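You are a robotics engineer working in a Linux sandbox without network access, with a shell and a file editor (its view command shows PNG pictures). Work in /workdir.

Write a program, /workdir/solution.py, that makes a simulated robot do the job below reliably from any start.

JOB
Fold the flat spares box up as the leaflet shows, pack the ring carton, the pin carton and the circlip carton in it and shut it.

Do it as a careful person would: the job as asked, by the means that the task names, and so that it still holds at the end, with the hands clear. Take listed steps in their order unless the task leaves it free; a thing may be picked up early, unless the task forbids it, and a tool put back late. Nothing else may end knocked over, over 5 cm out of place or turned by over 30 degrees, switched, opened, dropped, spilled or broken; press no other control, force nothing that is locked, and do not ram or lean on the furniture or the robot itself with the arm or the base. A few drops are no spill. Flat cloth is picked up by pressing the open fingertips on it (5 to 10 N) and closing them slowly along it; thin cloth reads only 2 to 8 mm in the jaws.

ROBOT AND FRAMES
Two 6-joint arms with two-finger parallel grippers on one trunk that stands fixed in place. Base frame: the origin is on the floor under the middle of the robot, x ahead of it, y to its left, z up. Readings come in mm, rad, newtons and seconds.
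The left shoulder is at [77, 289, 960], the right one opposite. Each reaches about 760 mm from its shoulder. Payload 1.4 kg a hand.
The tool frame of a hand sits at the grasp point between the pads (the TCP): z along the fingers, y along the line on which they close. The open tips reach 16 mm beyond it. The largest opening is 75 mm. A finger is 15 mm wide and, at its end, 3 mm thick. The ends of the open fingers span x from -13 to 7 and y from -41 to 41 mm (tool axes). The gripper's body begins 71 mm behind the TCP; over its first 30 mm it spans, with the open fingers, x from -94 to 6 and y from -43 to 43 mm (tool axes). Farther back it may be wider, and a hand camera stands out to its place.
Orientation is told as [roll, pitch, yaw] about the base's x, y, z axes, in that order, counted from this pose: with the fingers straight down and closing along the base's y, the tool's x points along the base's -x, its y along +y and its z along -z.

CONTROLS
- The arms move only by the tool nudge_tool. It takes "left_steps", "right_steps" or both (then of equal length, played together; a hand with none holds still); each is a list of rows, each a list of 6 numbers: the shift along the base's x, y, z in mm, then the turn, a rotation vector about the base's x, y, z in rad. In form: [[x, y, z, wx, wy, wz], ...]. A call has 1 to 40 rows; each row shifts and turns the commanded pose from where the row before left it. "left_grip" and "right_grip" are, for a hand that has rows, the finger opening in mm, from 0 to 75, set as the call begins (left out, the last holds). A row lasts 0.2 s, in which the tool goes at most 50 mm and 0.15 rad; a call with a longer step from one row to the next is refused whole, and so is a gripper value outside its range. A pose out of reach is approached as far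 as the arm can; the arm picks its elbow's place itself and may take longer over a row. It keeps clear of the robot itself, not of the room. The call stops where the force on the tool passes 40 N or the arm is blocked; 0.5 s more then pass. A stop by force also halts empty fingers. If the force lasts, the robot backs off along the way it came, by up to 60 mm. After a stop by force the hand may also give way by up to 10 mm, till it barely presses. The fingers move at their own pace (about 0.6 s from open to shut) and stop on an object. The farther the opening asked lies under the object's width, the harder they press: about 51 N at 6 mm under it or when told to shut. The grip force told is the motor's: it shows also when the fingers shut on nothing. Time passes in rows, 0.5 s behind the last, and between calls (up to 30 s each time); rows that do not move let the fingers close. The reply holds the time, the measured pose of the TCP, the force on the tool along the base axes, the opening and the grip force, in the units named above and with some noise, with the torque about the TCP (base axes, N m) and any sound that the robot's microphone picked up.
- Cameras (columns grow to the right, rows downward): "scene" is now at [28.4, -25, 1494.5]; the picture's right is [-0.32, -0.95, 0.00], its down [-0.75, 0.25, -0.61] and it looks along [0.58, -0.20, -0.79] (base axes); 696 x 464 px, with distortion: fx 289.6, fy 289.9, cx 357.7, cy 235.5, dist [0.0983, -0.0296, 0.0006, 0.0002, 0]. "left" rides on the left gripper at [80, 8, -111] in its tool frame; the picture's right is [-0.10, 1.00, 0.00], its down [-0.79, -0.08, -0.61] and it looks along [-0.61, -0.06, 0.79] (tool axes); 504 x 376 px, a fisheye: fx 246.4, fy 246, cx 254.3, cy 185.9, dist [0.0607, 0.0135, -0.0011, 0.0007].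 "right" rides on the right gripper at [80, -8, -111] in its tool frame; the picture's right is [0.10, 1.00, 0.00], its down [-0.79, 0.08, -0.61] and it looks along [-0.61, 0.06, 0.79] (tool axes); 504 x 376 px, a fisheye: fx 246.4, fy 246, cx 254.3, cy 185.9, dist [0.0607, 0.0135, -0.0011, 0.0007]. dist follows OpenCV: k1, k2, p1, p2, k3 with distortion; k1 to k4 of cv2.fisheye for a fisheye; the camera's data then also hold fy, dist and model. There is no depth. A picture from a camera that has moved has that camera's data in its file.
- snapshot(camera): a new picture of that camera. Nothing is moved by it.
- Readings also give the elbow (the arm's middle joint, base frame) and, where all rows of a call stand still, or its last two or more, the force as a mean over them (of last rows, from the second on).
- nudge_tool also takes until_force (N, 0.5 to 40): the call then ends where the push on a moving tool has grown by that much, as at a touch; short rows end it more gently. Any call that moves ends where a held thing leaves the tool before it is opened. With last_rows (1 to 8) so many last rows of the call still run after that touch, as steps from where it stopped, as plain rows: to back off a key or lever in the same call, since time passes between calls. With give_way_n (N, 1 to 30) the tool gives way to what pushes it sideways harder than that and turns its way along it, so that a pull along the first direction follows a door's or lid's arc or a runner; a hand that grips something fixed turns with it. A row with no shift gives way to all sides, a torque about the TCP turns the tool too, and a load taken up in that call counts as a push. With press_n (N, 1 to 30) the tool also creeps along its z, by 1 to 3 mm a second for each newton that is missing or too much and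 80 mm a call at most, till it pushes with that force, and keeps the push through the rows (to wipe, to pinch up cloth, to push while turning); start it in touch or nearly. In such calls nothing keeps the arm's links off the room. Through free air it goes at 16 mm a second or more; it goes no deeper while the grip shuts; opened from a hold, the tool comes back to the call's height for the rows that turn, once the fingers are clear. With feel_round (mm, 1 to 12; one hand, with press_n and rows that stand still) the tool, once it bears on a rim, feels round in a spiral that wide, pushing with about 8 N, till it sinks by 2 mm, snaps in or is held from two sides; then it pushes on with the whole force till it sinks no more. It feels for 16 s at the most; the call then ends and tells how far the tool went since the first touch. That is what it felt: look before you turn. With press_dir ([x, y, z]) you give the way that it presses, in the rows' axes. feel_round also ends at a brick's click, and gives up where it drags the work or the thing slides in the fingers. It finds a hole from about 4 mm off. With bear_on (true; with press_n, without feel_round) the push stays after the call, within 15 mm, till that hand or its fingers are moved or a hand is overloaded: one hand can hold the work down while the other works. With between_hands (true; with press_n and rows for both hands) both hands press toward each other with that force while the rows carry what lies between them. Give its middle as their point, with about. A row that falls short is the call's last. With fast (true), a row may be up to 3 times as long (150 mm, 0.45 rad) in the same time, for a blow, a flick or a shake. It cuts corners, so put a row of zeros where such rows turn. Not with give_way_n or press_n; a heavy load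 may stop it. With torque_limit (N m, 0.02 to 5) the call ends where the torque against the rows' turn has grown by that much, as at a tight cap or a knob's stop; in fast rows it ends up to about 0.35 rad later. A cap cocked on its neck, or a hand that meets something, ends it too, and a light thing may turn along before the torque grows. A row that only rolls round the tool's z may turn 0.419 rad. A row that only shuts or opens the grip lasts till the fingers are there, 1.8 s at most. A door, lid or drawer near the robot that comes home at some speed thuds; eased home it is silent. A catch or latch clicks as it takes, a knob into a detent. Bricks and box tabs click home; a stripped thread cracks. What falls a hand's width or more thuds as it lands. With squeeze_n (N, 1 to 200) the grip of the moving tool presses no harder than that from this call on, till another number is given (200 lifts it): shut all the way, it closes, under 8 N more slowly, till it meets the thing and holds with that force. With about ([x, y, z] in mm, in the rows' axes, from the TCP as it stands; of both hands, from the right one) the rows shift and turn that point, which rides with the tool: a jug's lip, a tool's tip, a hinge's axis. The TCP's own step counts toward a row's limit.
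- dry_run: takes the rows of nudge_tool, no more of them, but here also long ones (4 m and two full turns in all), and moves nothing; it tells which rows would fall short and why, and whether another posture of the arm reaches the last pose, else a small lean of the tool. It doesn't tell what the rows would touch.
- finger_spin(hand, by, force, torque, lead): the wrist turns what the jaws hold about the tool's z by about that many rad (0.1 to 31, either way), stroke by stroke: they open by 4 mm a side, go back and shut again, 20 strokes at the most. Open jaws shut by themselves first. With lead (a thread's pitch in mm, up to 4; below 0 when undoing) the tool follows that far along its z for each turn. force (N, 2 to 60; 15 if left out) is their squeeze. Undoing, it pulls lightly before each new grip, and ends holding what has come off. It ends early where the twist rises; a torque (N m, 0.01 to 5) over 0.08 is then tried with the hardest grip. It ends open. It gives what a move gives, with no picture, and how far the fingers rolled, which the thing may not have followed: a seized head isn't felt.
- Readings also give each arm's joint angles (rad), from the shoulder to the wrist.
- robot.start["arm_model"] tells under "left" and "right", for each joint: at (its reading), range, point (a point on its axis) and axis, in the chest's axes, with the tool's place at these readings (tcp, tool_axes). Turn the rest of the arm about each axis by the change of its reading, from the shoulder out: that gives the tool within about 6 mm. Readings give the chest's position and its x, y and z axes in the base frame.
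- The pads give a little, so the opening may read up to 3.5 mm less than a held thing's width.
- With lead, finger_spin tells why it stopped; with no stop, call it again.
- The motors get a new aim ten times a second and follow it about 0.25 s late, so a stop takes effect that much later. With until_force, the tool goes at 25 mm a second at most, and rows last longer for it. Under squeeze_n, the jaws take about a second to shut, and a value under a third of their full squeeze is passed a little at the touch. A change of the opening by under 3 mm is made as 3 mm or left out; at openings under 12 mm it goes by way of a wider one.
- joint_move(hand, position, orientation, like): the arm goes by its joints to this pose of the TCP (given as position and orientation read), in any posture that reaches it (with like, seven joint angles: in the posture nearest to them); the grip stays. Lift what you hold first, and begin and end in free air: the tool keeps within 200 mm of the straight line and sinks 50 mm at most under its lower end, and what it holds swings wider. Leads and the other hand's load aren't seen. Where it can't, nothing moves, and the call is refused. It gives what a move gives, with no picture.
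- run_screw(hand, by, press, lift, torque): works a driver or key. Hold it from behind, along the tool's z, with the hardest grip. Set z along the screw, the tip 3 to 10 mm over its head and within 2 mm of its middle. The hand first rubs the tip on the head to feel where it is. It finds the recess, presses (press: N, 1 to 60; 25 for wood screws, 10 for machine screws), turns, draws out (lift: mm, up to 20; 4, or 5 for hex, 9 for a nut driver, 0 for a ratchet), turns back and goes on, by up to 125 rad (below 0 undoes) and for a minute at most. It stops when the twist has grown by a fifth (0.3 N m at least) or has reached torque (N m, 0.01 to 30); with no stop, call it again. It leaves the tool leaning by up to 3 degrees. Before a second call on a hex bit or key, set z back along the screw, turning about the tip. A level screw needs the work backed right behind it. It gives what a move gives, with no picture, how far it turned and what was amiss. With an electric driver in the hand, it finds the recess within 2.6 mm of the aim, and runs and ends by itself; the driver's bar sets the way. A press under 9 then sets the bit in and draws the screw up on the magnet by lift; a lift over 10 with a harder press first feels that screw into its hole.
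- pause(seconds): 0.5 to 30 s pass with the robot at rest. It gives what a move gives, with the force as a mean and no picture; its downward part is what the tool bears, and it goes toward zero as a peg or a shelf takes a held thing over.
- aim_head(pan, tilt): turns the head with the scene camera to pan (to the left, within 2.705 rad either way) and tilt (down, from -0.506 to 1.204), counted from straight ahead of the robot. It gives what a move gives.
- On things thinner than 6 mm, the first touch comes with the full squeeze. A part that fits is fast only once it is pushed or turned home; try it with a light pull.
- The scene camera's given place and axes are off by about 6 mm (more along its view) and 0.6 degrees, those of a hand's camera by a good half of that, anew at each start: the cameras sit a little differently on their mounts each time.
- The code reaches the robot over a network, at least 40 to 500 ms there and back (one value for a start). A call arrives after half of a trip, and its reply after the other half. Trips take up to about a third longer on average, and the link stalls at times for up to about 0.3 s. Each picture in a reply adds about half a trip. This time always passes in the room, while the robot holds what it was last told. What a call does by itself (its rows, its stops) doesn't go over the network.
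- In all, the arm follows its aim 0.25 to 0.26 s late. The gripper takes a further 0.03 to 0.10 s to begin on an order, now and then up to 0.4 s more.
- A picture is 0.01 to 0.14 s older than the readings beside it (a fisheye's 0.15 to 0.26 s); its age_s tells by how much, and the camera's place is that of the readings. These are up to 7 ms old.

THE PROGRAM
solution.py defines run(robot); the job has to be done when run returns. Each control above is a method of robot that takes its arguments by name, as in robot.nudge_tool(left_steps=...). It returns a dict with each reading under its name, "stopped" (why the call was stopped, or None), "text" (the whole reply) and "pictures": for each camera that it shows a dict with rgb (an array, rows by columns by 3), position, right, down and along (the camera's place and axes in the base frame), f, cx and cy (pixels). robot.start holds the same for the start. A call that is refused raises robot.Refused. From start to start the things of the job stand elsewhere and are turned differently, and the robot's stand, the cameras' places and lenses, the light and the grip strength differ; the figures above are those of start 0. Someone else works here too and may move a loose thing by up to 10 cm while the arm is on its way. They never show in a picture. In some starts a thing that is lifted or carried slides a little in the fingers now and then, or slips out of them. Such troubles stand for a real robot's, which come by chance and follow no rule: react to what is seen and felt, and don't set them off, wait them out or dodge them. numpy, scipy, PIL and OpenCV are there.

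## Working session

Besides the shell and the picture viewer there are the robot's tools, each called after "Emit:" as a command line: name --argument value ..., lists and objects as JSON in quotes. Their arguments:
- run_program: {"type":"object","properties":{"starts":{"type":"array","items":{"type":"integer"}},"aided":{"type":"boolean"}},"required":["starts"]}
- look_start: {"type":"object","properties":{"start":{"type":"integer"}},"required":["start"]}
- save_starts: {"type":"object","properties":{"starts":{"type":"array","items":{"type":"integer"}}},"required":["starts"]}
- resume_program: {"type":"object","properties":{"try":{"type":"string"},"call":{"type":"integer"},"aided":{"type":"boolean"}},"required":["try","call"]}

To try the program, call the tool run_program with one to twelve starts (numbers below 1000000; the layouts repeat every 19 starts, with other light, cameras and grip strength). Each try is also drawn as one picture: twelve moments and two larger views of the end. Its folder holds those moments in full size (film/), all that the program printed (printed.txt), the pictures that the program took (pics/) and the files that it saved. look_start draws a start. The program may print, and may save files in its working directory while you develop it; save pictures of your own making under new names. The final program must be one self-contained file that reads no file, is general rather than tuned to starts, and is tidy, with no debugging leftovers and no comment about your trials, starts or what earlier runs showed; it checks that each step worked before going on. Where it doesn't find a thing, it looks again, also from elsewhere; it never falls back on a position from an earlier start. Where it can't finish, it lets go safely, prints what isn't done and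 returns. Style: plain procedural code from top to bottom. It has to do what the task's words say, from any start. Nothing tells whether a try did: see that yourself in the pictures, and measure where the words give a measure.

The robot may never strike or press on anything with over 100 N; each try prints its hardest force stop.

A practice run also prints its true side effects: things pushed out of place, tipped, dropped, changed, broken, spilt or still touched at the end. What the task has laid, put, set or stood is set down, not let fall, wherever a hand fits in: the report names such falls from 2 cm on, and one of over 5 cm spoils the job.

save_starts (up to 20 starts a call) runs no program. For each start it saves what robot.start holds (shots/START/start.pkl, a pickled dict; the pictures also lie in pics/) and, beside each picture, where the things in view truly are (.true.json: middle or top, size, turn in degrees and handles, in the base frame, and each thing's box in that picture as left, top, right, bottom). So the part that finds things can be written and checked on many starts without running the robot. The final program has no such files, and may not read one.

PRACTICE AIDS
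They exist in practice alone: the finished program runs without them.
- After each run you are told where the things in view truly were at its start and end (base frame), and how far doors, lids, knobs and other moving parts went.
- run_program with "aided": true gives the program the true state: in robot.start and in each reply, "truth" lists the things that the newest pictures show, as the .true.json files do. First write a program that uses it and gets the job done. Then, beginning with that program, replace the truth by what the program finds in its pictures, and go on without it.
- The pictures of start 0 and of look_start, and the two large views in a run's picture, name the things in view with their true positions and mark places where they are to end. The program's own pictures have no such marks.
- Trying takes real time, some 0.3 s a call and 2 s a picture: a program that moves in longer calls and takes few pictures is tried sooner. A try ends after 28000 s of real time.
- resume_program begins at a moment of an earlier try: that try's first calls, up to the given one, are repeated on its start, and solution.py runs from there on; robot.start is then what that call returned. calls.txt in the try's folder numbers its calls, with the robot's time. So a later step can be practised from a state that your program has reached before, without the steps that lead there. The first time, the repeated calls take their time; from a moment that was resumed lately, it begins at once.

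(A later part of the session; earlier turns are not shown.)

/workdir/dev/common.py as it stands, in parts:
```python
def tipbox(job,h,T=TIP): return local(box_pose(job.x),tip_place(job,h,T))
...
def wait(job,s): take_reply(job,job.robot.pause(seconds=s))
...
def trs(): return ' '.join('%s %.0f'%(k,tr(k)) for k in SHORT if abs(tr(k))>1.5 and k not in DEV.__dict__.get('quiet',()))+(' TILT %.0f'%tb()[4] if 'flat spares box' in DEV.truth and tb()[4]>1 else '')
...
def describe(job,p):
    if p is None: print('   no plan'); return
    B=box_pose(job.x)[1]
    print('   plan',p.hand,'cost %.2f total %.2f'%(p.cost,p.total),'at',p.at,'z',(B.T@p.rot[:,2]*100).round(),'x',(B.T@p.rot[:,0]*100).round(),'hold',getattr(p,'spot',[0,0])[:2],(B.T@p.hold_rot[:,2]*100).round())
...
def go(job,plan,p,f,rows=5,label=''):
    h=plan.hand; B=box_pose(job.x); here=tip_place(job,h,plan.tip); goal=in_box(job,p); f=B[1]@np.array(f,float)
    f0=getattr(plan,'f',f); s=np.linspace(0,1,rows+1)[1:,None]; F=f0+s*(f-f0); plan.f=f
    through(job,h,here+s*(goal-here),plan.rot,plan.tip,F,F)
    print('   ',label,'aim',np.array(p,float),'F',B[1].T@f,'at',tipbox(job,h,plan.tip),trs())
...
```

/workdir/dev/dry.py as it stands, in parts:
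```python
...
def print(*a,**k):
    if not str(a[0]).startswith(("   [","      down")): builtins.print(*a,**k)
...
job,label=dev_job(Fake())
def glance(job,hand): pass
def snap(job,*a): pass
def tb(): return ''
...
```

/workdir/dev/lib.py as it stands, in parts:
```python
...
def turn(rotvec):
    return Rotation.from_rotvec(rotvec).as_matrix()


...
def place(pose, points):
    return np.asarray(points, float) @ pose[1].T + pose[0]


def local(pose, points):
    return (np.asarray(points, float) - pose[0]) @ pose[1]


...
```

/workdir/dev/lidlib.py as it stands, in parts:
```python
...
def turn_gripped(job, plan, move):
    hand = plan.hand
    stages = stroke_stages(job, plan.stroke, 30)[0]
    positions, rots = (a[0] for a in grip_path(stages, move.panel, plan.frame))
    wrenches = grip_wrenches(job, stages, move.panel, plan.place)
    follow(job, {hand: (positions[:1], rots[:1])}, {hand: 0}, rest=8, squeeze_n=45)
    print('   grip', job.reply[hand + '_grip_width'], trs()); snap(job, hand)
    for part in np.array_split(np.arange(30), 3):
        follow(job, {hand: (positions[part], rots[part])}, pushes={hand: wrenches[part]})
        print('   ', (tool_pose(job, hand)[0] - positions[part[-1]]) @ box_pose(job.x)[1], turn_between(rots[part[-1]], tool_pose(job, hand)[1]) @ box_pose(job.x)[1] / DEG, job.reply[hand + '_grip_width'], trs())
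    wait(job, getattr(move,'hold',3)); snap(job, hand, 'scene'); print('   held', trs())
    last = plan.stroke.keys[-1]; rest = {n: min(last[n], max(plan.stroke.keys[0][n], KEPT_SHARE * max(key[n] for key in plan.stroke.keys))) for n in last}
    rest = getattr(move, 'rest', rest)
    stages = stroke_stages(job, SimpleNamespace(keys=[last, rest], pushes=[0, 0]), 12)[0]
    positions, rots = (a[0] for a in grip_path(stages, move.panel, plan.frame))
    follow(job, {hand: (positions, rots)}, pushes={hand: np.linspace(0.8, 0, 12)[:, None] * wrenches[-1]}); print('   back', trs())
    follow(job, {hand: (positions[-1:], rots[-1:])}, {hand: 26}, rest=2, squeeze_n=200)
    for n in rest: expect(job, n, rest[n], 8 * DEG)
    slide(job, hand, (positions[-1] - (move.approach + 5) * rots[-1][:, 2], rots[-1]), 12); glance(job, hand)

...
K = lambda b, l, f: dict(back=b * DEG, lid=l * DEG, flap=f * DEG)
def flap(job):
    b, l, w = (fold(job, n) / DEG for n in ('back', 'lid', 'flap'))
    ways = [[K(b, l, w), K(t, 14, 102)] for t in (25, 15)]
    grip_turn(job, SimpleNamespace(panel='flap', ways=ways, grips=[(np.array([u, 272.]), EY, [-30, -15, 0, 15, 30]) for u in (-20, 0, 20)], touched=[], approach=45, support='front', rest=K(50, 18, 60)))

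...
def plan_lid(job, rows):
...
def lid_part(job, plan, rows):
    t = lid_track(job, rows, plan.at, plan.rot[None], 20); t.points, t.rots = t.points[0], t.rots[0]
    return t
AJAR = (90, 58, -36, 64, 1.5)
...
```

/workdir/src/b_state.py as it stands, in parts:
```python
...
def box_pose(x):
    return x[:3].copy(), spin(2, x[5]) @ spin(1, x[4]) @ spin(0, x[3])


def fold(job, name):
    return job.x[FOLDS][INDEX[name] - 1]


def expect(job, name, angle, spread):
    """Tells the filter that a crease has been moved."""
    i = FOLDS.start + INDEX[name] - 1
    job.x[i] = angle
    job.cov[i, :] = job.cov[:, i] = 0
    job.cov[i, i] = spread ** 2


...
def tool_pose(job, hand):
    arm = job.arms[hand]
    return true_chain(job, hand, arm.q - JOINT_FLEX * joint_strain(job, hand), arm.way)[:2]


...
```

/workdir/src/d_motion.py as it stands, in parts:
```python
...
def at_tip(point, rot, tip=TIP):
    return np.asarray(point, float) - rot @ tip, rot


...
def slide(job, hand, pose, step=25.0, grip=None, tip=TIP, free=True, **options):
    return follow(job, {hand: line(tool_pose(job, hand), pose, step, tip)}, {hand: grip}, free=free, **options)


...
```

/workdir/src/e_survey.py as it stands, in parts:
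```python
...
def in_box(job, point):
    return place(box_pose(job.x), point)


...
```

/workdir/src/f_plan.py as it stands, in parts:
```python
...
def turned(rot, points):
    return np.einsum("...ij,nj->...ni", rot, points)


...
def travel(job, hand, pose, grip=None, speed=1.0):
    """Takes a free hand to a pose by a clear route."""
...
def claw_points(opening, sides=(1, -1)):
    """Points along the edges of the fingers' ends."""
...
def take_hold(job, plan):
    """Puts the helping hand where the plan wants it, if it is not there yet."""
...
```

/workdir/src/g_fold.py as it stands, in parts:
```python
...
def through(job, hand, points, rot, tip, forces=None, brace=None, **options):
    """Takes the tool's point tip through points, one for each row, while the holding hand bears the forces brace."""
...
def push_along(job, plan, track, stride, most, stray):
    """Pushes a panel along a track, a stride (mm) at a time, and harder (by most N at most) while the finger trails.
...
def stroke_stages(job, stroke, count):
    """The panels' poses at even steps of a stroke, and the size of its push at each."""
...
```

```bash
cd /workdir && python3 - <<'E'
import re
s=open('dev/lidlib.py').read()
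s=s.replace("rest = getattr(move, 'rest', rest)","rest = {**last, **move.rest} if hasattr(move, 'rest') else rest")
s=s.replace("rest=K(50, 18, 60)","rest=dict(flap=60 * DEG)")
open('dev/lidlib.py','w').write(s)
E
(cat dev/lidlib.py; tail -4 dev/z2.py) > /tmp/z2.py && cp /tmp/z2.py dev/z2.py && ./build.py z2 066_start4 flap && python3 dev/dry.py | tail -20
```

```text
resume 066_start4 call 440
      16/20 of 60 off [3.9 7.2 2.3] extra -0.9 
      17/23 of 60 off [ 1.4  5.7 -1.8] extra -0.5 
      18/24 of 60 off [-0.3  7.6 -2.3] extra 0.1 
      16/25 of 60 off [-0.5  9.7 -2.6] extra 1.5 
 
--- home
      11/12 of 15 off [-0.4 -0.3  0.3] extra 0.0 
      15/15 of 15 off [-0.1  0.8 -4.4] extra 0.0 

      7/6 of 7 off [-0.5  2.8 -7.6] extra 0.0 
 
--- release
3 
8 
14 
22 
40 
```

Emit:
resume_program --try "066_start4" --call 440 --aided true

```text
start 4: the program ran to its end; ended at 1097 s after 92 calls; force stops 0; side effects: kit box lid is still touched; picture: runs/069_start4/film.png
truly, at the start (base frame, mm): flat spares box middle [372.0, 136.0, 741.0], turned 2.0 degrees; ring carton middle [448.0, -132.0, 749.0], turned 167.0 degrees; flat spares box inside top [372.0, 137.0, 743.0], turned 2.0 degrees; pin carton middle [535.0, -189.0, 750.0], turned -83.0 degrees; circlip carton middle [525.0, -75.0, 749.0], turned -74.0 degrees; flat spares box left side middle [251.0, 132.0, 741.0], turned to 0.0 degrees (shut 90.0, open 0.0); flat spares box left front ear middle [255.0, 34.0, 741.0], turned to -0.0 degrees (shut 90.0, open 0.0); flat spares box front wall middle [375.0, 40.0, 741.0], turned to -0.0 degrees (shut 90.0, open 0.0); flat spares box wall top middle [376.0, 13.0, 741.0], turned to -0.0 degrees (shut 90.0, open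 0.0); flat spares box inner wall middle [377.0, -14.0, 741.0], turned to -0.0 degrees (shut 90.0, open 0.0); flat spares box left back ear middle [248.0, 227.0, 741.0], turned to 0.0 degrees (shut 90.0, open 0.0); flat spares box back wall middle [369.0, 231.0, 741.0], turned to -0.0 degrees (shut 90.0, open 0.0); flat spares box right side middle [492.0, 140.0, 741.0], turned to 0.0 degrees (shut 90.0, open 0.0); flat spares box right front ear middle [496.0, 42.0, 741.0], turned to -0.0 degrees (shut 90.0, open 0.0); flat spares box right back ear middle [489.0, 235.0, 741.0], turned to 0.0 degrees (shut 90.0, open 0.0); flat spares box left lid wing middle [255.0, 321.0, 741.0], turned to 0.0 degrees (shut 90.0, open 0.0)
truly, at the end (base frame, mm): flat spares box middle [409.0, 32.0, 742.0], turned 8.0 degrees; ring carton middle [448.0, -132.0, 749.0], turned 167.0 degrees; flat spares box inside top [408.0, 34.0, 743.0], turned 8.0 degrees; pin carton middle [535.0, -189.0, 750.0], turned -83.0 degrees; circlip carton middle [525.0, -75.0, 749.0], turned -74.0 degrees; flat spares box lid middle [399.0, 99.0, 845.0], turned to 50.4 degrees (shut 90.0, open 0.0); flat spares box wall top middle [418.0, -36.0, 790.0], turned to 80.8 degrees (shut 90.0, open 0.0); flat spares box inner wall middle [418.0, -32.0, 767.0], turned to 98.2 degrees (shut 90.0, open 0.0); flat spares box lid flap middle [403.0, 67.0, 925.0], turned to -6.2 degrees (shut 90.0, open 0.0); flat spares box left lid wing middle [310.0, 68.0, 841.0], turned to 88.6 degrees (shut 90.0, open 0.0); flat spares box front wall middle [419.0, -39.0, 766.0], turned to 89.5 degrees (shut 90.0, open 0.0); flat spares box left front ear middle [351.0, -46.0, 766.0], turned to 89.6 degrees (shut 90.0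, open 0.0); flat spares box back wall middle [396.0, 114.0, 763.0], turned to 62.7 degrees (shut 90.0, open 0.0); flat spares box right lid wing middle [492.0, 94.0, 841.0], turned to 89.6 degrees (shut 90.0, open 0.0); flat spares box left side middle [313.0, 18.0, 766.0], turned to 88.8 degrees (shut 90.0, open 0.0); flat spares box right back ear middle [468.0, 110.0, 766.0], turned to 88.8 degrees (shut 90.0, open 0.0)
truly, parts that move: flat spares box left side turns from 90 (shut) to 0 (open) degrees: 0 at the start, 0 to 88.8 on the way, 88.8 at the end; flat spares box left front ear turns from 90 (shut) to 0 (open) degrees: -0 at the start, -0 to 89.9 on the way, 89.6 at the end; flat spares box front wall turns from 90 (shut) to 0 (open) degrees: -0 at the start, -0 to 90.1 on the way, 89.5 at the end; flat spares box wall top turns from 90 (shut) to 0 (open) degrees: -0 at the start, -0 to 81.5 on the way, 80.8 at the end; flat spares box inner wall turns from 90 (shut) to 0 (open) degrees: -0 at the start, -0 to 99.3 on the way, 98.2 at the end; flat spares box left back ear turns from 90 (shut) to 0 (open) degrees: 0 at the start, 0 to 91.2 on the way, 88.5 at the end; flat spares box back wall turns from 90 (shut) to 0 (open) degrees: -0 at the start, -0 to 90.6 on the way, 62.7 at the end; flat spares box right side turns from 90 (shut) to 0 (open) degrees: 0 at the start, 0 to 88.8 on the way, 88.8 at the end
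```

```bash
cd /workdir && ./p "" 170
```

```text
== 069_start4
--- flap at call 440, clock 924
   plan left cost 0.35 total 0.78 at (array([  0., 272.]), 30, np.int64(1), {'back': 15, 'lid': 14, 'flap': 102}) z [ 50. -55. -67.] x [-87. -32. -39.] hold [ 25. -68.] [
 445 r 0.94/104 box 404 95 741.0 y8.5 (396 100 y9) bk 40 flp -9
 450 l 0.86/89 box 404 93 740.9 y8.5 (397 99 y10) bk 40 lid 19 flp -9 w- 89
   grip 2.2 bk 40 lid 19 flp -10 w- 89 w+ 90
    [2.7 2.1 2.1] [-0.5 -0.3  1.1] 2.2 lid 17 flp 25 w- 89 w+ 90
    [0.4 1.2 0.7] [-0.4  0.1  0.4] 2.2 lid 17 flp 64 w- 89 w+ 90
    [ 1.9 -1.9  0. ] [-1.4 -0.3  0.3] 2.2 lid 17 flp 101 w- 89 w+ 90
   held lid 17 flp 101 w- 89 w+ 90
   back lid 16 flp 59 w- 89 w+ 90
 467 l 0.86/185 box 404 93 741.0 y8.8 (396 101 y10) lid 16 flp 57 w- 89 w+ 90
--- up at call 467, clock 964
   plan left cost 0.00 total 1.60 at 0 z [   0.   -0. -100.] x [-100.   -0.   -0.] hold [-50. -69.] [  0.  62. -79.]
 472 r 0.90/220 box 404 93 740.9 y8.8 (397 101 y10) bk 18 lid 16 flp 57 w- 89 w+ 90
[-57.  -67.6  51.1]
 476 l 0.81/52 box 405 93 740.9 y9.3 (397 101 y10) lid 16 flp 57 w- 89 w+ 90
      32/31 of 247 off [1.9 0.4 0.1] extra 0.0 bk 28 lid 17 flp 57 w- 89 w+ 90
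      64/62 of 247 off [1.  0.3 0. ] extra -0.3 bk 35 lid 23 flp 57 w- 89 w+ 90
      96/95 of 247 off [2.2 0.7 0.4] extra -0.7 bk 46 lid 23 flp 57 w- 89 w+ 90
      127/127 of 247 off [0.7 0.  0.6] extra -1.0 bk 55 lid 28 flp 57 w- 89 w+ 90
      157/157 of 247 off [-1.   0.  -0.3] extra -1.0 bk 66 lid 31 flp 57 w- 89 w+ 90
      186/188 of 247 off [-0.1 -0.2  0.4] extra -1.0 bk 77 lid 34 flp 57 w- 89 w+ 90
      215/217 of 247 off [ 0.2 -1.3  1.3] extra -1.0 bk 86 lid 40 flp 57 w- 89 w+ 90
      241/245 of 247 off [-0.2 -2.6  3. ] extra -0.8 bk 90 lid 52 flp 57 w- 89 w+ 90
      241/247 of 247 off [ 0.1 -2.5  2.6] extra -0.5 bk 91 lid 52 flp 57 w- 89 w+ 90
      241/247 of 247 off [-0.1 -2.5  2.6] extra 0.7 bk 91 lid 52 flp 57 w- 89 w+ 90
      241/247 of 247 off [-0.1 -2.4  2.6] extra 1.9 bk 91 lid 52 flp 57 w- 89 w+ 90
      241/247 of 247 off [ 0.1 -2.4  2.6] extra 2.0 bk 91 lid 52 flp 57 w- 89 w+ 90
      241/247 of 247 off [ 0.1 -2.4  2.5] extra 2.0 bk 91 lid 52 flp 57 w- 89 w+ 90
bk 91 lid 52 flp 57 w- 89 [397.0, 101.0, 741.0, 10.0, 0]
--- tuck at call 492, clock 1000
 494 r 0.94/171 box 403 96 740.6 y8.8 (397 101 y10) bk 91 lid 52 flp 57 w- 89
bk 91 lid 52 flp 57 w- 89 [397.0, 101.0, 741.0, 10.0, 0]
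      7/7 of 70 off [-2.5 -1.5 -0.1] extra 0.0 bk 91 lid 54 flp 71 w- 89
      14/14 of 70 off [-2.5 -2.6 -0.5] extra -0.1 bk 90 lid 56 flp 80 w- 89
      19/21 of 70 off [-2.5 -2.5 -0.9] extra -0.2 bk 90 lid 58 flp 93 w- 89
      25/26 of 70 off [2.  1.8 0.9] extra -0.1 bk 90 lid 53 flp 111 w- 89
      29/32 of 70 off [ 3.7  4.4 -1. ] extra -0.2 bk 90 lid 53 flp 112 w- 89
      32/36 of 70 off [ 2.8  3.7 -1.1] extra 0.1 bk 90 lid 53 flp 112 w- 89
      33/39 of 70 off [ 2.2  5.1 -1.8] extra 0.6 bk 90 lid 53 flp 112 w- 89
      37/40 of 70 off [ 1.3  5.7 -1.9] extra 1.3 bk 90 lid 53 flp 107 w- 89
      39/44 of 70 off [ 0.6  6.3 -1.8] extra 1.6 bk 90 lid 53 flp 104 w- 89
      42/47 of 70 off [-0.1  6.5 -1.9] extra 2.0 bk 90 lid 53 flp 101 w- 89
      44/49 of 70 off [-0.3  7.6 -1.9] extra 2.5 bk 90 lid 53 flp 98 w- 89
      44/51 of 70 off [-0.4  8.1 -2.4] extra 3.0 bk 90 lid 53 flp 98 w- 89
      44/51 of 70 off [-0.4  8.1 -2.2] extra 3.0 bk 90 lid 53 flp 98 w- 89
bk 90 lid 53 flp 98 w- 89 [397.0, 100.0, 741.0, 10.0, 0]
--- home at call 511, clock 1023
      3/12 of 15 off [ 6.5 -9.8 12.4] extra 0.0 bk 90 lid 59 flp 99 w- 89
bk 90 lid 65 flp 34 w- 89
      4/6 of 7 off [  4.3 -10.6   5.3] extra 0.0 bk 90 lid 83 flp -36 w- 89
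bk 90 lid 83 flp -36 w- 89 [397.0, 97.0, 741.0, 8.0, 0]
--- release at call 516, clock 1028
3 bk 86 lid 80 flp -14 w- 89
8 bk 86 lid 78 flp -6 w- 89
14 bk 85 lid 73 flp -6 w- 89
22 bk 85 lid 67 flp -6 w- 89
40 bk 76 lid 58 flp -6 w- 89
bk 67 lid 54 flp -6 w- 89
bk 63 lid 50 flp -6 w- 89 w+ 90
bk 63 lid 50 flp -6 w- 89 w+ 90
--- end at call 532, clock 1097
```

```bash
cd /workdir && ls runs/069_start4/pics/*.png | tail -22 | xargs -n1 basename | tr '\n' ' '; cat dev/mont.py
```

```text
526_left.png 531_left.png 532_scene.png 536_left.png 541_right.png 545_left.png 547_scene.png 561_scene.png 563_right.png 564_scene.png 579_scene.png 580_right.png 584_scene.png 585_right.png 587_scene.png 589_scene.png 591_scene.png 593_scene.png 595_scene.png 597_scene.png 599_scene.png 601_scene.png """mont.py RUN OUT x0 y0 x1 y1 scale cols names...: crops side by side"""
import sys,glob,cv2,numpy as np
d=sorted(glob.glob('/workdir/runs/'+(sys.argv[1] if '_' in sys.argv[1] else '%03d_*'%int(sys.argv[1]))))[0]
x0,y0,x1,y1=map(int,sys.argv[3:7]); s=float(sys.argv[7]); cols=int(sys.argv[8]); ims=[]
for n in sys.argv[9:]:
    f=glob.glob(f'{d}/pics/{n}*.png')[0]; im=cv2.imread(f)[y0:y1,x0:x1]
    im=cv2.resize(im,None,fx=s,fy=s,interpolation=cv2.INTER_CUBIC); cv2.putText(im,n,(4,16),0,.55,(0,255,255),1); ims.append(im)
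while len(ims)%cols: ims.append(0*ims[0])
cv2.imwrite('/workdir/pics/'+sys.argv[2]+'.png',np.vstack([np.hstack(ims[i:i+cols]) for i in range(0,len(ims),cols)]))
```

```bash
cd /workdir && python3 dev/mont.py 69 m 230 130 510 340 1.6 3 547 561 564 579 584 601
```

```text
(no output)
```

View /workdir/pics/m.png

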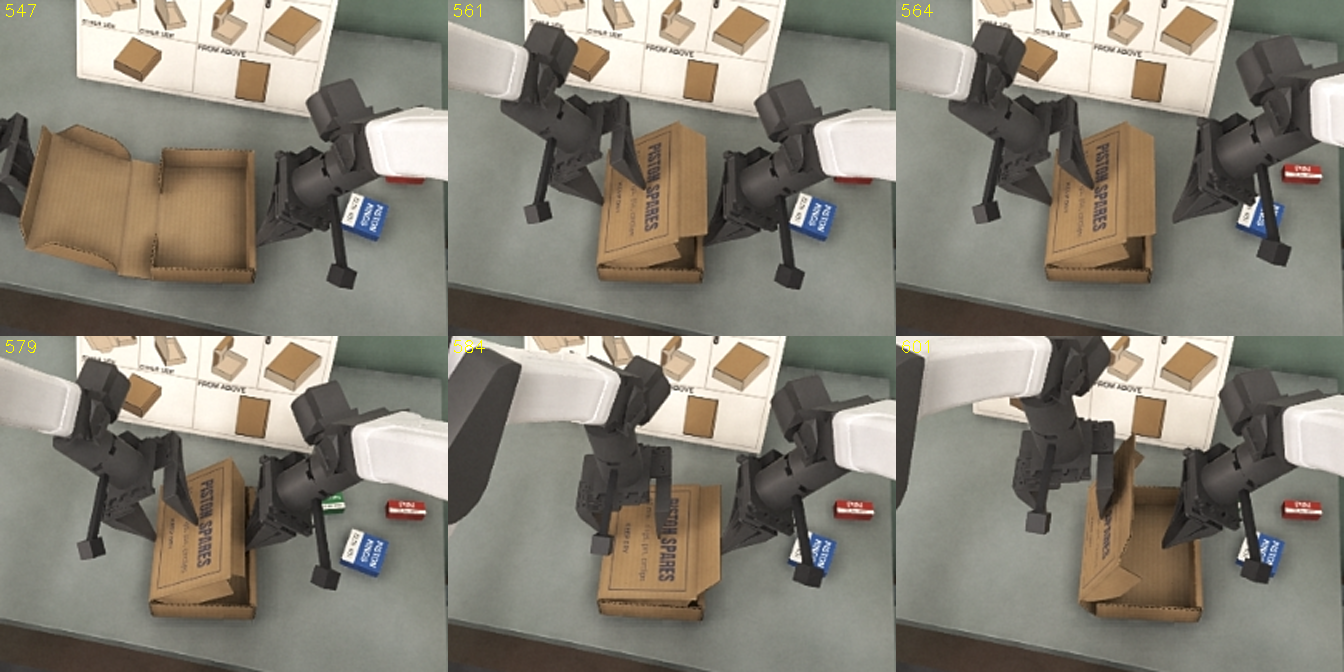

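```bash
cd /workdir && python3 - <<'E'
s=open('dev/lidlib.py').read()
i=s.index('AJAR = ')
s=s[:i]+'''AJAR = (90, 52, -34, 64, 1.5)
def up(job):
    rows = lambda: [(fold(job, 'back') / DEG, fold(job, 'lid') / DEG, -45, 22, 0.8), (88, 24, -36, 55, 1.5), AJAR]
    plan = plan_lid(job, rows()); describe(job, plan); hand = plan.hand; job.plan = plan
    take_hold(job, plan); print(tipbox(job, OTHER[hand]))
    t = lid_part(job, plan, rows())
    travel(job, hand, (t.points[0] - 35 * t.rots[0][:, 2] - 8 * t.normals[0], t.rots[0]), WIDE); glance(job, hand)
    t = lid_part(job, plan, rows())
    slide(job, hand, (t.points[0] - 6 * t.normals[0], t.rots[0]), 8); snap(job, 'scene')
    push_along(job, plan, t, 30, 1, 25); snap(job, 'scene'); print(trs(), tb()); plan.rot = t.rots[-1]
    expect(job, 'back', 88 * DEG, 3 * DEG); expect(job, 'lid', 52 * DEG, 4 * DEG)
def lower_lid(job, plan, angle, force):
    box = box_pose(job.x); claws = turned(box[1].T @ plan.rot, claw_points(WIDE))
    front, rear = claws[claws[:, 1] < np.median(claws[:, 1])], claws[claws[:, 1] > np.median(claws[:, 1])]
    here = local(box, tool_pose(job, plan.hand)[0])
    v = WALL_V + 5 - rear[:, 1].min(); out = np.array([0, np.cos(angle * DEG), np.sin(angle * DEG)])
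    h = (HALF_CARD - ((front + [0, v - WALL_V, -WALL_H]) @ out).min()) / out[2]
    goal = np.array([here[0], v, h]); print('    lower', angle, here, goal)
    points = place(box, np.linspace([here[0], v, here[2]], goal, 4)); down = np.tile(-EZ, (4, 1))
    if here[2] > h + 1:
        push_along(job, plan, SimpleNamespace(points=points, normals=down, forces=force * down, steering=0.05), 12, 4, 15)
def tuck(job):
    plan = job.plan; hand = OTHER[plan.hand]; box = box_pose(job.x)[1]; p, rot = tool_pose(job, hand); u = job.arms[hand].holds[0] / 2; job.arms[hand].holds = None
    through(job, hand, [p + box @ d for d in ([0, 0, 0], [0, -2, 3], [0, -14, 8], [0, -28, 20], [0, -34, 40], [0, -34, 50])], rot, np.zeros(3), free=True)
    lower_lid(job, plan, 63, 1.6); glance(job, hand); snap(job, 'scene'); print(trs(), tb())
    b, l, f = (fold(job, n) / DEG for n in ('back', 'lid', 'flap'))
    stages, sizes = stroke_stages(job, SimpleNamespace(keys=[K(b, l, f), K(88, l + 2, 102)], pushes=[0.5, 3.2]), 12)
    normals = np.array([s[INDEX['flap']][1][:, 2] for s in stages]); cloud = claw_points(0); cloud = cloud[cloud[:, 2] == 16]
    tip = cloud[(cloud @ rot.T @ normals[-1]).argmax()] * [0, 1, 1] + [0.5, 0, 0]
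    points = np.array([place(s[INDEX['flap']], [u, 252.6 + 22, -HALF_CARD]) for s in stages])
    slide(job, hand, at_tip(points[0] - 8 * normals[0], rot, tip), 8, tip=tip)
    H = SimpleNamespace(hand=hand, rot=rot, tip=tip)
    push_along(job, H, SimpleNamespace(points=points, normals=normals, forces=sizes[:, None] * normals, steering=0.08), 9, 2, 10); snap(job, 'scene', hand); print(trs(), tb())
    H.f = 3 * box[:, 1]
    go(job, H, [u, -58, 68], [0, 2.5, -0.8], 3); lower_lid(job, plan, 71, 3)
    go(job, H, [u, -59, 57], [0, 2.5, -0.8], 3); lower_lid(job, plan, 80, 3.5); snap(job, 'scene', hand); print(trs(), tb())
def home(job):
    plan = job.plan; hand = OTHER[plan.hand]
    p, rot = tool_pose(job, hand); box = box_pose(job.x)[1]
    through(job, hand, [p + box @ d for d in ([0, -1, 0], [0, -5, 3], [0, -14, 10], [0, -25, 25])], rot, np.zeros(3), free=True); print(trs())
    lower_lid(job, plan, 92, 5); snap(job, 'scene', hand); print(trs(), tb())
def release(job):
    h=job.plan.hand; p,R=tool_pose(job,h); box = box_pose(job.x)[1]
    for up in (3,8,14,22,50):
        through(job,h,[p+up*EZ+min(up,10)*box[:,1]]*3,R,np.zeros(3)); snap(job,'scene'); print(up,trs())
    for k in range(3): wait(job,20); snap(job,'scene'); print(trs())
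'''
open('dev/lidlib.py','w').write(s)
E
(cat dev/lidlib.py; tail -4 dev/z2.py) > /tmp/z2.py && cp /tmp/z2.py dev/z2.py && ./build.py z2 069_start4 up && python3 dev/dry.py | grep -v ' of ' | tail -20
```

```text
resume 069_start4 call 467
 
 
     aim [-25. -58.  68.] F [ 0.   2.5 -0.8] at [-31.  -53.9  67.5] 
    lower 71 [ 0.6 57.3 68.1] [ 0.6 54.4 61.7]
     aim [-25. -59.  57.] F [ 0.   2.5 -0.8] at [-26.2 -50.8  59.4] 
    lower 80 [-1.3 60.  52.4] [-1.3 54.4 52. ]
 
--- home

    lower 92 [-1.3 60.  52.4] [-1.3 54.4 39.9]
 
--- release
3 
8 
14 
22 
50 
```

Emit:
resume_program --try "069_start4" --call 467 --aided true

```text
start 4: the program ran to its end; ended at 1093 s after 65 calls; force stops 0; side effects: kit box lid is still touched; picture: runs/070_start4/film.png
truly, at the start (base frame, mm): flat spares box middle [372.0, 136.0, 741.0], turned 2.0 degrees; ring carton middle [448.0, -132.0, 749.0], turned 167.0 degrees; flat spares box inside top [372.0, 137.0, 743.0], turned 2.0 degrees; pin carton middle [535.0, -189.0, 750.0], turned -83.0 degrees; circlip carton middle [525.0, -75.0, 749.0], turned -74.0 degrees; flat spares box left side middle [251.0, 132.0, 741.0], turned to 0.0 degrees (shut 90.0, open 0.0); flat spares box left front ear middle [255.0, 34.0, 741.0], turned to -0.0 degrees (shut 90.0, open 0.0); flat spares box front wall middle [375.0, 40.0, 741.0], turned to -0.0 degrees (shut 90.0, open 0.0); flat spares box wall top middle [376.0, 13.0, 741.0], turned to -0.0 degrees (shut 90.0, open 0.0); flat spares box inner wall middle [377.0, -14.0, 741.0], turned to -0.0 degrees (shut 90.0, open 0.0); flat spares box left back ear middle [248.0, 227.0, 741.0], turned to 0.0 degrees (shut 90.0, open 0.0); flat spares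 box back wall middle [369.0, 231.0, 741.0], turned to -0.0 degrees (shut 90.0, open 0.0); flat spares box right side middle [492.0, 140.0, 741.0], turned to 0.0 degrees (shut 90.0, open 0.0); flat spares box right front ear middle [496.0, 42.0, 741.0], turned to -0.0 degrees (shut 90.0, open 0.0); flat spares box right back ear middle [489.0, 235.0, 741.0], turned to 0.0 degrees (shut 90.0, open 0.0); flat spares box left lid wing middle [255.0, 321.0, 741.0], turned to 0.0 degrees (shut 90.0, open 0.0)
truly, at the end (base frame, mm): flat spares box middle [407.0, 50.0, 742.0], turned 7.0 degrees; ring carton middle [448.0, -132.0, 749.0], turned 167.0 degrees; flat spares box inside top [407.0, 52.0, 743.0], turned 7.0 degrees; pin carton middle [535.0, -189.0, 750.0], turned -83.0 degrees; circlip carton middle [525.0, -75.0, 749.0], turned -74.0 degrees; flat spares box lid middle [398.0, 126.0, 844.0], turned to 54.2 degrees (shut 90.0, open 0.0); flat spares box wall top middle [416.0, -18.0, 790.0], turned to 80.8 degrees (shut 90.0, open 0.0); flat spares box inner wall middle [416.0, -14.0, 767.0], turned to 98.2 degrees (shut 90.0, open 0.0); flat spares box front wall middle [417.0, -21.0, 766.0], turned to 89.5 degrees (shut 90.0, open 0.0); flat spares box back wall middle [396.0, 135.0, 761.0], turned to 55.5 degrees (shut 90.0, open 0.0); flat spares box left front ear middle [349.0, -27.0, 766.0], turned to 89.6 degrees (shut 90.0, open 0.0); flat spares box lid flap middle [403.0, 86.0, 915.0], turned to 45.3 degrees (shut 90.0, open 0.0); flat spares box right lid wing middle [491.0, 120.0, 840.0], turned to 89.4 degrees (shut 90.0, open 0.0); flat spares box left lid wing middle [308.0, 96.0, 840.0], turned to 88.5 degrees (shut 90.0, open 0.0); flat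 spares box right back ear middle [468.0, 127.0, 766.0], turned to 88.5 degrees (shut 90.0, open 0.0); flat spares box left side middle [311.0, 37.0, 766.0], turned to 88.8 degrees (shut 90.0, open 0.0)
truly, parts that move: flat spares box left side turns from 90 (shut) to 0 (open) degrees: 0 at the start, 0 to 88.9 on the way, 88.8 at the end; flat spares box left front ear turns from 90 (shut) to 0 (open) degrees: -0 at the start, -0 to 90.1 on the way, 89.6 at the end; flat spares box front wall turns from 90 (shut) to 0 (open) degrees: -0 at the start, -0 to 90.2 on the way, 89.5 at the end; flat spares box wall top turns from 90 (shut) to 0 (open) degrees: -0 at the start, -0 to 81.5 on the way, 80.8 at the end; flat spares box inner wall turns from 90 (shut) to 0 (open) degrees: -0 at the start, -0 to 99.3 on the way, 98.2 at the end; flat spares box left back ear turns from 90 (shut) to 0 (open) degrees: 0 at the start, 0 to 91.2 on the way, 88.5 at the end; flat spares box back wall turns from 90 (shut) to 0 (open) degrees: -0 at the start, -0 to 90.5 on the way, 55.5 at the end; flat spares box right side turns from 90 (shut) to 0 (open) degrees: 0 at the start, 0 to 88.9 on the way, 88.8 at the end
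```

```bash
cd /workdir && ./p "" 170 | tail -n +12
```

```text
      186/187 of 237 off [ 0.  -0.2 -0.3] extra -1.0 bk 77 lid 34 flp 57 w- 89 w+ 90
      215/216 of 237 off [-0.8 -2.8  2.7] extra -1.0 bk 86 lid 40 flp 57 w- 89 w+ 90
      234/237 of 237 off [-0.5 -4.4  2.7] extra -1.0 bk 90 lid 49 flp 57 w- 89 w+ 90
      235/237 of 237 off [-0.1 -2.4  1.3] extra -0.7 bk 90 lid 50 flp 57 w- 89 w+ 90
      237/237 of 237 off [-0.2 -1.7  1.1] extra -0.6 bk 90 lid 51 flp 57 w- 89 w+ 90
bk 90 lid 51 flp 57 w- 89 [397.0, 101.0, 741.0, 10.0, 0]
--- tuck at call 490, clock 997
    lower 63 [ 0.4 56.8 85.1] [ 0.4 54.4 71.2]
      11/12 of 14 off [ 1.  -1.3 -0. ] extra 0.0 bk 90 lid 60 flp 57 w- 89 w+ 90
      13/14 of 14 off [ 1.1 -1.5 -0. ] extra 0.1 bk 90 lid 62 flp 57 w- 89 w+ 90
 494 r 0.86/127 box 405 94 740.9 y8.7 (397 101 y10) bk 90 lid 62 flp 57 w- 89
bk 90 lid 62 flp 57 w- 89 [397.0, 101.0, 741.0, 10.0, 0]
      8/9 of 19 off [-2.4 -2.3 -3.4] extra 0.0 bk 90 lid 65 flp 66 w- 89
      17/18 of 19 off [-0.3 -0.8 -2.4] extra -0.1 bk 88 lid 70 flp 73 w- 89
      18/19 of 19 off [ 0.3 -0.4 -1.3] extra -0.1 bk 87 lid 70 flp 72 w- 89
bk 87 lid 70 flp 72 w- 89 [397.0, 106.0, 741.0, 9.0, 0]
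     aim [-25. -58.  68.] F [-0.   2.5 -0.8] at [-24.  -53.4  71.9] bk 86 lid 79 flp 70 w- 89
    lower 71 [ 1.9 58.1 65.3] [ 1.9 54.4 61.7]
      4/4 of 4 off [ 1.7  6.  -4.7] extra 0.0 bk 86 lid 80 flp 65 w- 89
     aim [-25. -59.  57.] F [-0.   2.5 -0.8] at [-24.7 -53.2  64.1] bk 86 lid 83 flp 62 w- 89
    lower 80 [ 3.  60.5 54.4] [ 3.  54.4 52. ]
      2/2 of 2 off [ 0.4  6.3 -1.7] extra 0.0 bk 87 lid 85 flp 54 w- 89
bk 87 lid 85 flp 54 w- 89 [396.0, 110.0, 741.0, 9.0, 0]
--- home at call 507, clock 1013
bk 88 lid 85 flp 51 w- 89
    lower 92 [ 3.9 58.7 49.2] [ 3.9 54.4 39.9]
      4/9 of 9 off [ 0.8  1.6 -0. ] extra 0.0 bk 89 lid 86 flp 40 w- 89
      4/9 of 9 off [ 0.7  1.3 -0. ] extra 0.6 bk 89 lid 86 flp 39 w- 89
      4/9 of 9 off [ 0.6  0.9 -0. ] extra 1.8 bk 89 lid 87 flp 36 w- 89
      4/9 of 9 off [ 0.5  0.9 -0. ] extra 3.0 bk 89 lid 87 flp 34 w- 89
      4/9 of 9 off [0.8 0.7 0. ] extra 4.0 bk 89 lid 87 flp 33 w- 89
      4/9 of 9 off [0.9 0.6 0. ] extra 4.0 bk 89 lid 87 flp 31 w- 89
bk 89 lid 87 flp 31 w- 89 w+ 89 [398.0, 105.0, 741.0, 9.0, 0]
--- release at call 516, clock 1023
3 bk 86 lid 83 flp 45 w- 89
8 bk 86 lid 76 flp 45 w- 89
14 bk 85 lid 72 flp 45 w- 89
22 bk 83 lid 66 flp 45 w- 89
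50 bk 56 lid 54 flp 45 w- 88
bk 56 lid 54 flp 45 w- 88
bk 56 lid 54 flp 45 w- 88
bk 56 lid 54 flp 45 w- 88
--- end at call 532, clock 1092
```

```bash
cd /workdir && python3 - <<'E'
s=open('dev/lidlib.py').read()
i=s.index('def tuck(job)'); j=s.index('def home(job)')
s=s[:i]+'''def tuck(job):
    plan = job.plan; hand = OTHER[plan.hand]; box = box_pose(job.x)[1]; p, rot = tool_pose(job, hand); u = job.arms[hand].holds[0] / 2; job.arms[hand].holds = None
    through(job, hand, [p + box @ d for d in ([0, 0, 0], [0, -2, 3], [0, -14, 8], [0, -28, 16], [0, -40, 24])], rot, np.zeros(3), free=True)
    rot = turn(-np.arcsin(rot[:, 2] @ box[:, 1]) * box[:, 0] + 15 * DEG * box[:, 0]) @ rot; print(box.T @ rot[:, 2])
    cloud = claw_points(0); cloud = cloud[cloud[:, 2] == 16]; tip = cloud[(cloud @ rot.T @ box[:, 1]).argmax()] * [0, 1, 1] + [0.5, 0, 0]
    slide(job, hand, at_tip(in_box(job, [u, -100, 76]), rot, tip), 12, tip=tip)
    lower_lid(job, plan, 64, 1.6); glance(job, hand); snap(job, 'scene'); print(trs(), tb())
    G = job.arms[plan.hand]; G.holds = np.zeros(3); G.hold_aim = G.aim.copy()
    b, l, f = (fold(job, n) / DEG for n in ('back', 'lid', 'flap'))
    stages, sizes = stroke_stages(job, SimpleNamespace(keys=[K(b, l, f), K(b, l, 180 - l)], pushes=[1, 3.5]), 12)
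    points = np.array([place(s[INDEX['flap']], [u, 292, -HALF_CARD]) for s in stages]) - 8 * EZ
    points = np.vstack([points, points[-1] + 6 * box[:, 1]]); sizes = np.r_[sizes, 4]; normals = np.tile(box[:, 1], (13, 1)); print(local(box_pose(job.x), points)[[0, -1]])
    slide(job, hand, at_tip(points[0] - 5 * normals[0], rot, tip), 8, tip=tip)
    H = SimpleNamespace(hand=hand, rot=rot, tip=tip)
    push_along(job, H, SimpleNamespace(points=points, normals=normals, forces=sizes[:, None] * normals, steering=0.08), 9, 1.5, 12); snap(job, 'scene', hand); print(trs(), tb())
    H.f = 4 * box[:, 1]; G.holds = None
    here = tipbox(job, hand, tip)
    for angle, back in ((70, 5), (75, 8.5), (80, 11)):
        go(job, H, [u, here[1] - back * .5, 56], [0, 3.5, 0], 2); lower_lid(job, plan, angle, 4)
    snap(job, 'scene', hand); print(trs(), tb())
'''+s[j:]
open('dev/lidlib.py','w').write(s)
E
(cat dev/lidlib.py; tail -4 dev/z2.py) > /tmp/z2.py && cp /tmp/z2.py dev/z2.py && ./build.py z2 070_start4 tuck && python3 dev/dry.py | grep -v ' of ' | head
```

```text
resume 070_start4 call 490
--- tuck
[ 0.   0.3 -1. ]
    lower 64 [-1.2 60.8 80. ] [-1.2 54.4 69.9]
 
[[-25.  -66.8 115.5]
 [-25.  -25.6  86.2]]
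 
     aim [-25.  -44.3  56. ] F [0.  3.5 0. ] at [-29.9 -26.5  57. ] 
    lower 70 [-1.2 54.7 66.5] [-1.2 54.4 62.8]
     aim [-25. -46.  56.] F [0.  3.5 0. ] at [-16.3 -23.1  85.6] 
```

Emit:
resume_program --try "070_start4" --call 490 --aided true

```text
start 4: the program ran to its end; ended at 1101 s after 48 calls; force stops 0; side effects: none; picture: runs/071_start4/film.png
truly, at the start (base frame, mm): flat spares box middle [372.0, 136.0, 741.0], turned 2.0 degrees; ring carton middle [448.0, -132.0, 749.0], turned 167.0 degrees; flat spares box inside top [372.0, 137.0, 743.0], turned 2.0 degrees; pin carton middle [535.0, -189.0, 750.0], turned -83.0 degrees; circlip carton middle [525.0, -75.0, 749.0], turned -74.0 degrees; flat spares box left side middle [251.0, 132.0, 741.0], turned to 0.0 degrees (shut 90.0, open 0.0); flat spares box left front ear middle [255.0, 34.0, 741.0], turned to -0.0 degrees (shut 90.0, open 0.0); flat spares box front wall middle [375.0, 40.0, 741.0], turned to -0.0 degrees (shut 90.0, open 0.0); flat spares box wall top middle [376.0, 13.0, 741.0], turned to -0.0 degrees (shut 90.0, open 0.0); flat spares box inner wall middle [377.0, -14.0, 741.0], turned to -0.0 degrees (shut 90.0, open 0.0); flat spares box left back ear middle [248.0, 227.0, 741.0], turned to 0.0 degrees (shut 90.0, open 0.0); flat spares box back wall middle [369.0, 231.0, 741.0], turned to -0.0 degrees (shut 90.0, open 0.0); flat spares box right side middle [492.0, 140.0, 741.0], turned to 0.0 degrees (shut 90.0, open 0.0); flat spares box right front ear middle [496.0, 42.0, 741.0], turned to -0.0 degrees (shut 90.0, open 0.0); flat spares box right back ear middle [489.0, 235.0, 741.0], turned to 0.0 degrees (shut 90.0, open 0.0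); flat spares box left lid wing middle [255.0, 321.0, 741.0], turned to 0.0 degrees (shut 90.0, open 0.0)
truly, at the end (base frame, mm): flat spares box middle [397.0, 110.0, 742.0], turned 8.0 degrees; ring carton middle [448.0, -132.0, 749.0], turned 167.0 degrees; flat spares box inside top [397.0, 111.0, 743.0], turned 8.0 degrees; pin carton middle [535.0, -189.0, 750.0], turned -83.0 degrees; circlip carton middle [525.0, -75.0, 749.0], turned -74.0 degrees; flat spares box wall top middle [407.0, 42.0, 790.0], turned to 80.8 degrees (shut 90.0, open 0.0); flat spares box lid middle [396.0, 117.0, 787.0], turned to 94.6 degrees (shut 90.0, open 0.0); flat spares box back wall middle [387.0, 181.0, 766.0], turned to 87.5 degrees (shut 90.0, open 0.0); flat spares box front wall middle [408.0, 38.0, 766.0], turned to 89.5 degrees (shut 90.0, open 0.0); flat spares box inner wall middle [407.0, 46.0, 767.0], turned to 98.2 degrees (shut 90.0, open 0.0); flat spares box lid flap middle [406.0, 50.0, 765.0], turned to 85.1 degrees (shut 90.0, open 0.0); flat spares box right back ear middle [456.0, 187.0, 766.0], turned to 89.7 degrees (shut 90.0, open 0.0); flat spares box left back ear middle [319.0, 167.0, 766.0], turned to 89.7 degrees (shut 90.0, open 0.0); flat spares box right lid wing middle [488.0, 128.0, 769.0], turned to 89.1 degrees (shut 90.0, open 0.0); flat spares box left lid wing middle [305.0, 101.0, 769.0], turned to 88.5 degrees (shut 90.0, open 0.0); flat spares box right side middle [493.0, 124.0, 766.0], turned to 89.6 degrees (shut 90.0, open 0.0)
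truly, parts that move: flat spares box left side turns from 90 (shut) to 0 (open) degrees: 0 at the start, 0 to 89.6 on the way, 89.6 at the end; flat spares box left front ear turns from 90 (shut) to 0 (open) degrees: -0 at the start, -0 to 90.1 on the way, 89.6 at the end; flat spares box front wall turns from 90 (shut) to 0 (open) degrees: -0 at the start, -0 to 90.2 on the way, 89.5 at the end; flat spares box wall top turns from 90 (shut) to 0 (open) degrees: -0 at the start, -0 to 81.2 on the way, 80.8 at the end; flat spares box inner wall turns from 90 (shut) to 0 (open) degrees: -0 at the start, -0 to 99.3 on the way, 98.2 at the end; flat spares box left back ear turns from 90 (shut) to 0 (open) degrees: 0 at the start, 0 to 91.1 on the way, 89.7 at the end; flat spares box back wall turns from 90 (shut) to 0 (open) degrees: -0 at the start, -0 to 90.5 on the way, 87.5 at the end; flat spares box right side turns from 90 (shut) to 0 (open) degrees: 0 at the start, 0 to 89.6 on the way, 89.6 at the end
```

```bash
cd /workdir && ./p "" 170
```

```text
== 071_start4
--- tuck at call 490, clock 997
[ 0.   0.3 -1. ]
    lower 64 [ 0.3 56.6 84.7] [ 0.3 54.4 69.9]
      11/12 of 15 off [ 0.8 -1.1 -0. ] extra 0.0 bk 90 lid 60 flp 57 w- 89 w+ 90
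      13/15 of 15 off [ 1.4 -1.1  0. ] extra 0.0 bk 90 lid 62 flp 57 w- 89 w+ 90
 495 r 0.94/112 box 404 95 741.0 y9.0 (397 101 y10) bk 90 lid 62 flp 57 w- 89 w+ 90
bk 90 lid 62 flp 57 w- 89 w+ 90 [397.0, 101.0, 741.0, 10.0, 0]
[[-25.  -82.   83.2]
 [-25.  -42.2  61.9]]
      9/9 of 48 off [-3.1 -1.  -0.9] extra 0.0 bk 90 lid 64 flp 68 w- 89 w+ 90
      17/18 of 48 off [-2.7 -1.2 -1.6] extra -0.1 bk 90 lid 64 flp 80 w- 89 w+ 90
      25/26 of 48 off [-3.  -0.9 -1.8] extra -0.1 bk 90 lid 64 flp 93 w- 89 w+ 90
      35/34 of 48 off [-2.2 -0.3 -1.7] extra -0.1 bk 90 lid 64 flp 106 w- 89 w+ 90
      41/44 of 48 off [-1.3 -0.1 -1.6] extra -0.3 bk 90 lid 64 flp 115 w- 89 w+ 90
      41/48 of 48 off [-1.3 -0.2 -1.8] extra -0.1 bk 90 lid 64 flp 114 w- 89 w+ 90
      41/48 of 48 off [-1.2 -0.2 -2.5] extra 1.3 bk 89 lid 65 flp 114 w- 89 w+ 90
      41/48 of 48 off [-1.3 -0.2 -2.4] extra 1.5 bk 89 lid 66 flp 114 w- 89 w+ 90
      42/48 of 48 off [-1.2 -0.1 -2.5] extra 1.5 bk 88 lid 66 flp 114 w- 89 w+ 90
bk 88 lid 66 flp 114 w- 89 w+ 90 [397.0, 101.0, 741.0, 10.0, 0]
     aim [-25.  -50.9  56. ] F [ 0.   3.5 -0. ] at [-27.8 -45.3  56. ] bk 86 lid 70 flp 114 w- 89 w+ 90
    lower 70 [ 1.5 52.3 69. ] [ 1.5 54.4 62.8]
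      3/6 of 6 off [ 1.3  2.7 -0. ] extra 0.0 bk 85 lid 73 flp 110 w- 89 w+ 90
      3/6 of 6 off [ 1.1  2.6 -0. ] extra 0.2 bk 85 lid 73 flp 110 w- 89 w+ 90
      4/6 of 6 off [ 1.1  2.6 -0. ] extra 1.1 bk 85 lid 73 flp 110 w- 89 w+ 90
     aim [-25.  -52.6  56. ] F [ 0.   3.5 -0. ] at [-25.1 -43.9  50.4] bk 85 lid 73 flp 109 w- 89 w+ 90
    lower 75 [ 2.6 56.7 65. ] [ 2.6 54.4 57.3]
      0/8 of 8 off [-0.1  2.2  0. ] extra 0.0 bk 85 lid 73 flp 108 w- 89 w+ 90
      8/8 of 8 off [ 1.1  3.1 -1.7] extra 1.5 bk 86 lid 81 flp 105 w- 89 w+ 90
     aim [-25.  -53.9  56. ] F [ 0.   3.5 -0. ] at [-25.4 -46.4  55. ] bk 87 lid 86 flp 91 w- 89 w+ 89
    lower 80 [ 4.2 60.5 49.6] [ 4.2 54.4 52. ]
bk 87 lid 86 flp 91 w- 89 w+ 89 [397.0, 111.0, 741.0, 8.0, 0]
--- home at call 518, clock 1028
bk 87 lid 88 flp 90 w- 89 w+ 89
    lower 92 [ 4.3 59.9 47.2] [ 4.3 54.4 39.9]
      7/7 of 7 off [-0.6  3.9 -0. ] extra 0.0 bk 87 lid 94 flp 86 w- 88 w+ 89
bk 88 lid 94 flp 86 w- 88 w+ 89 [398.0, 110.0, 741.0, 8.0, 0]
--- release at call 522, clock 1031
3 bk 88 lid 95 flp 85 w- 88 w+ 89
8 bk 88 lid 95 flp 85 w- 88 w+ 89
14 bk 88 lid 95 flp 85 w- 88 w+ 89
22 bk 88 lid 95 flp 85 w- 88 w+ 89
50 bk 88 lid 95 flp 85 w- 88 w+ 89
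bk 88 lid 95 flp 85 w- 88 w+ 89
bk 88 lid 95 flp 85 w- 88 w+ 89
bk 88 lid 95 flp 85 w- 88 w+ 89
--- end at call 538, clock 1100
```

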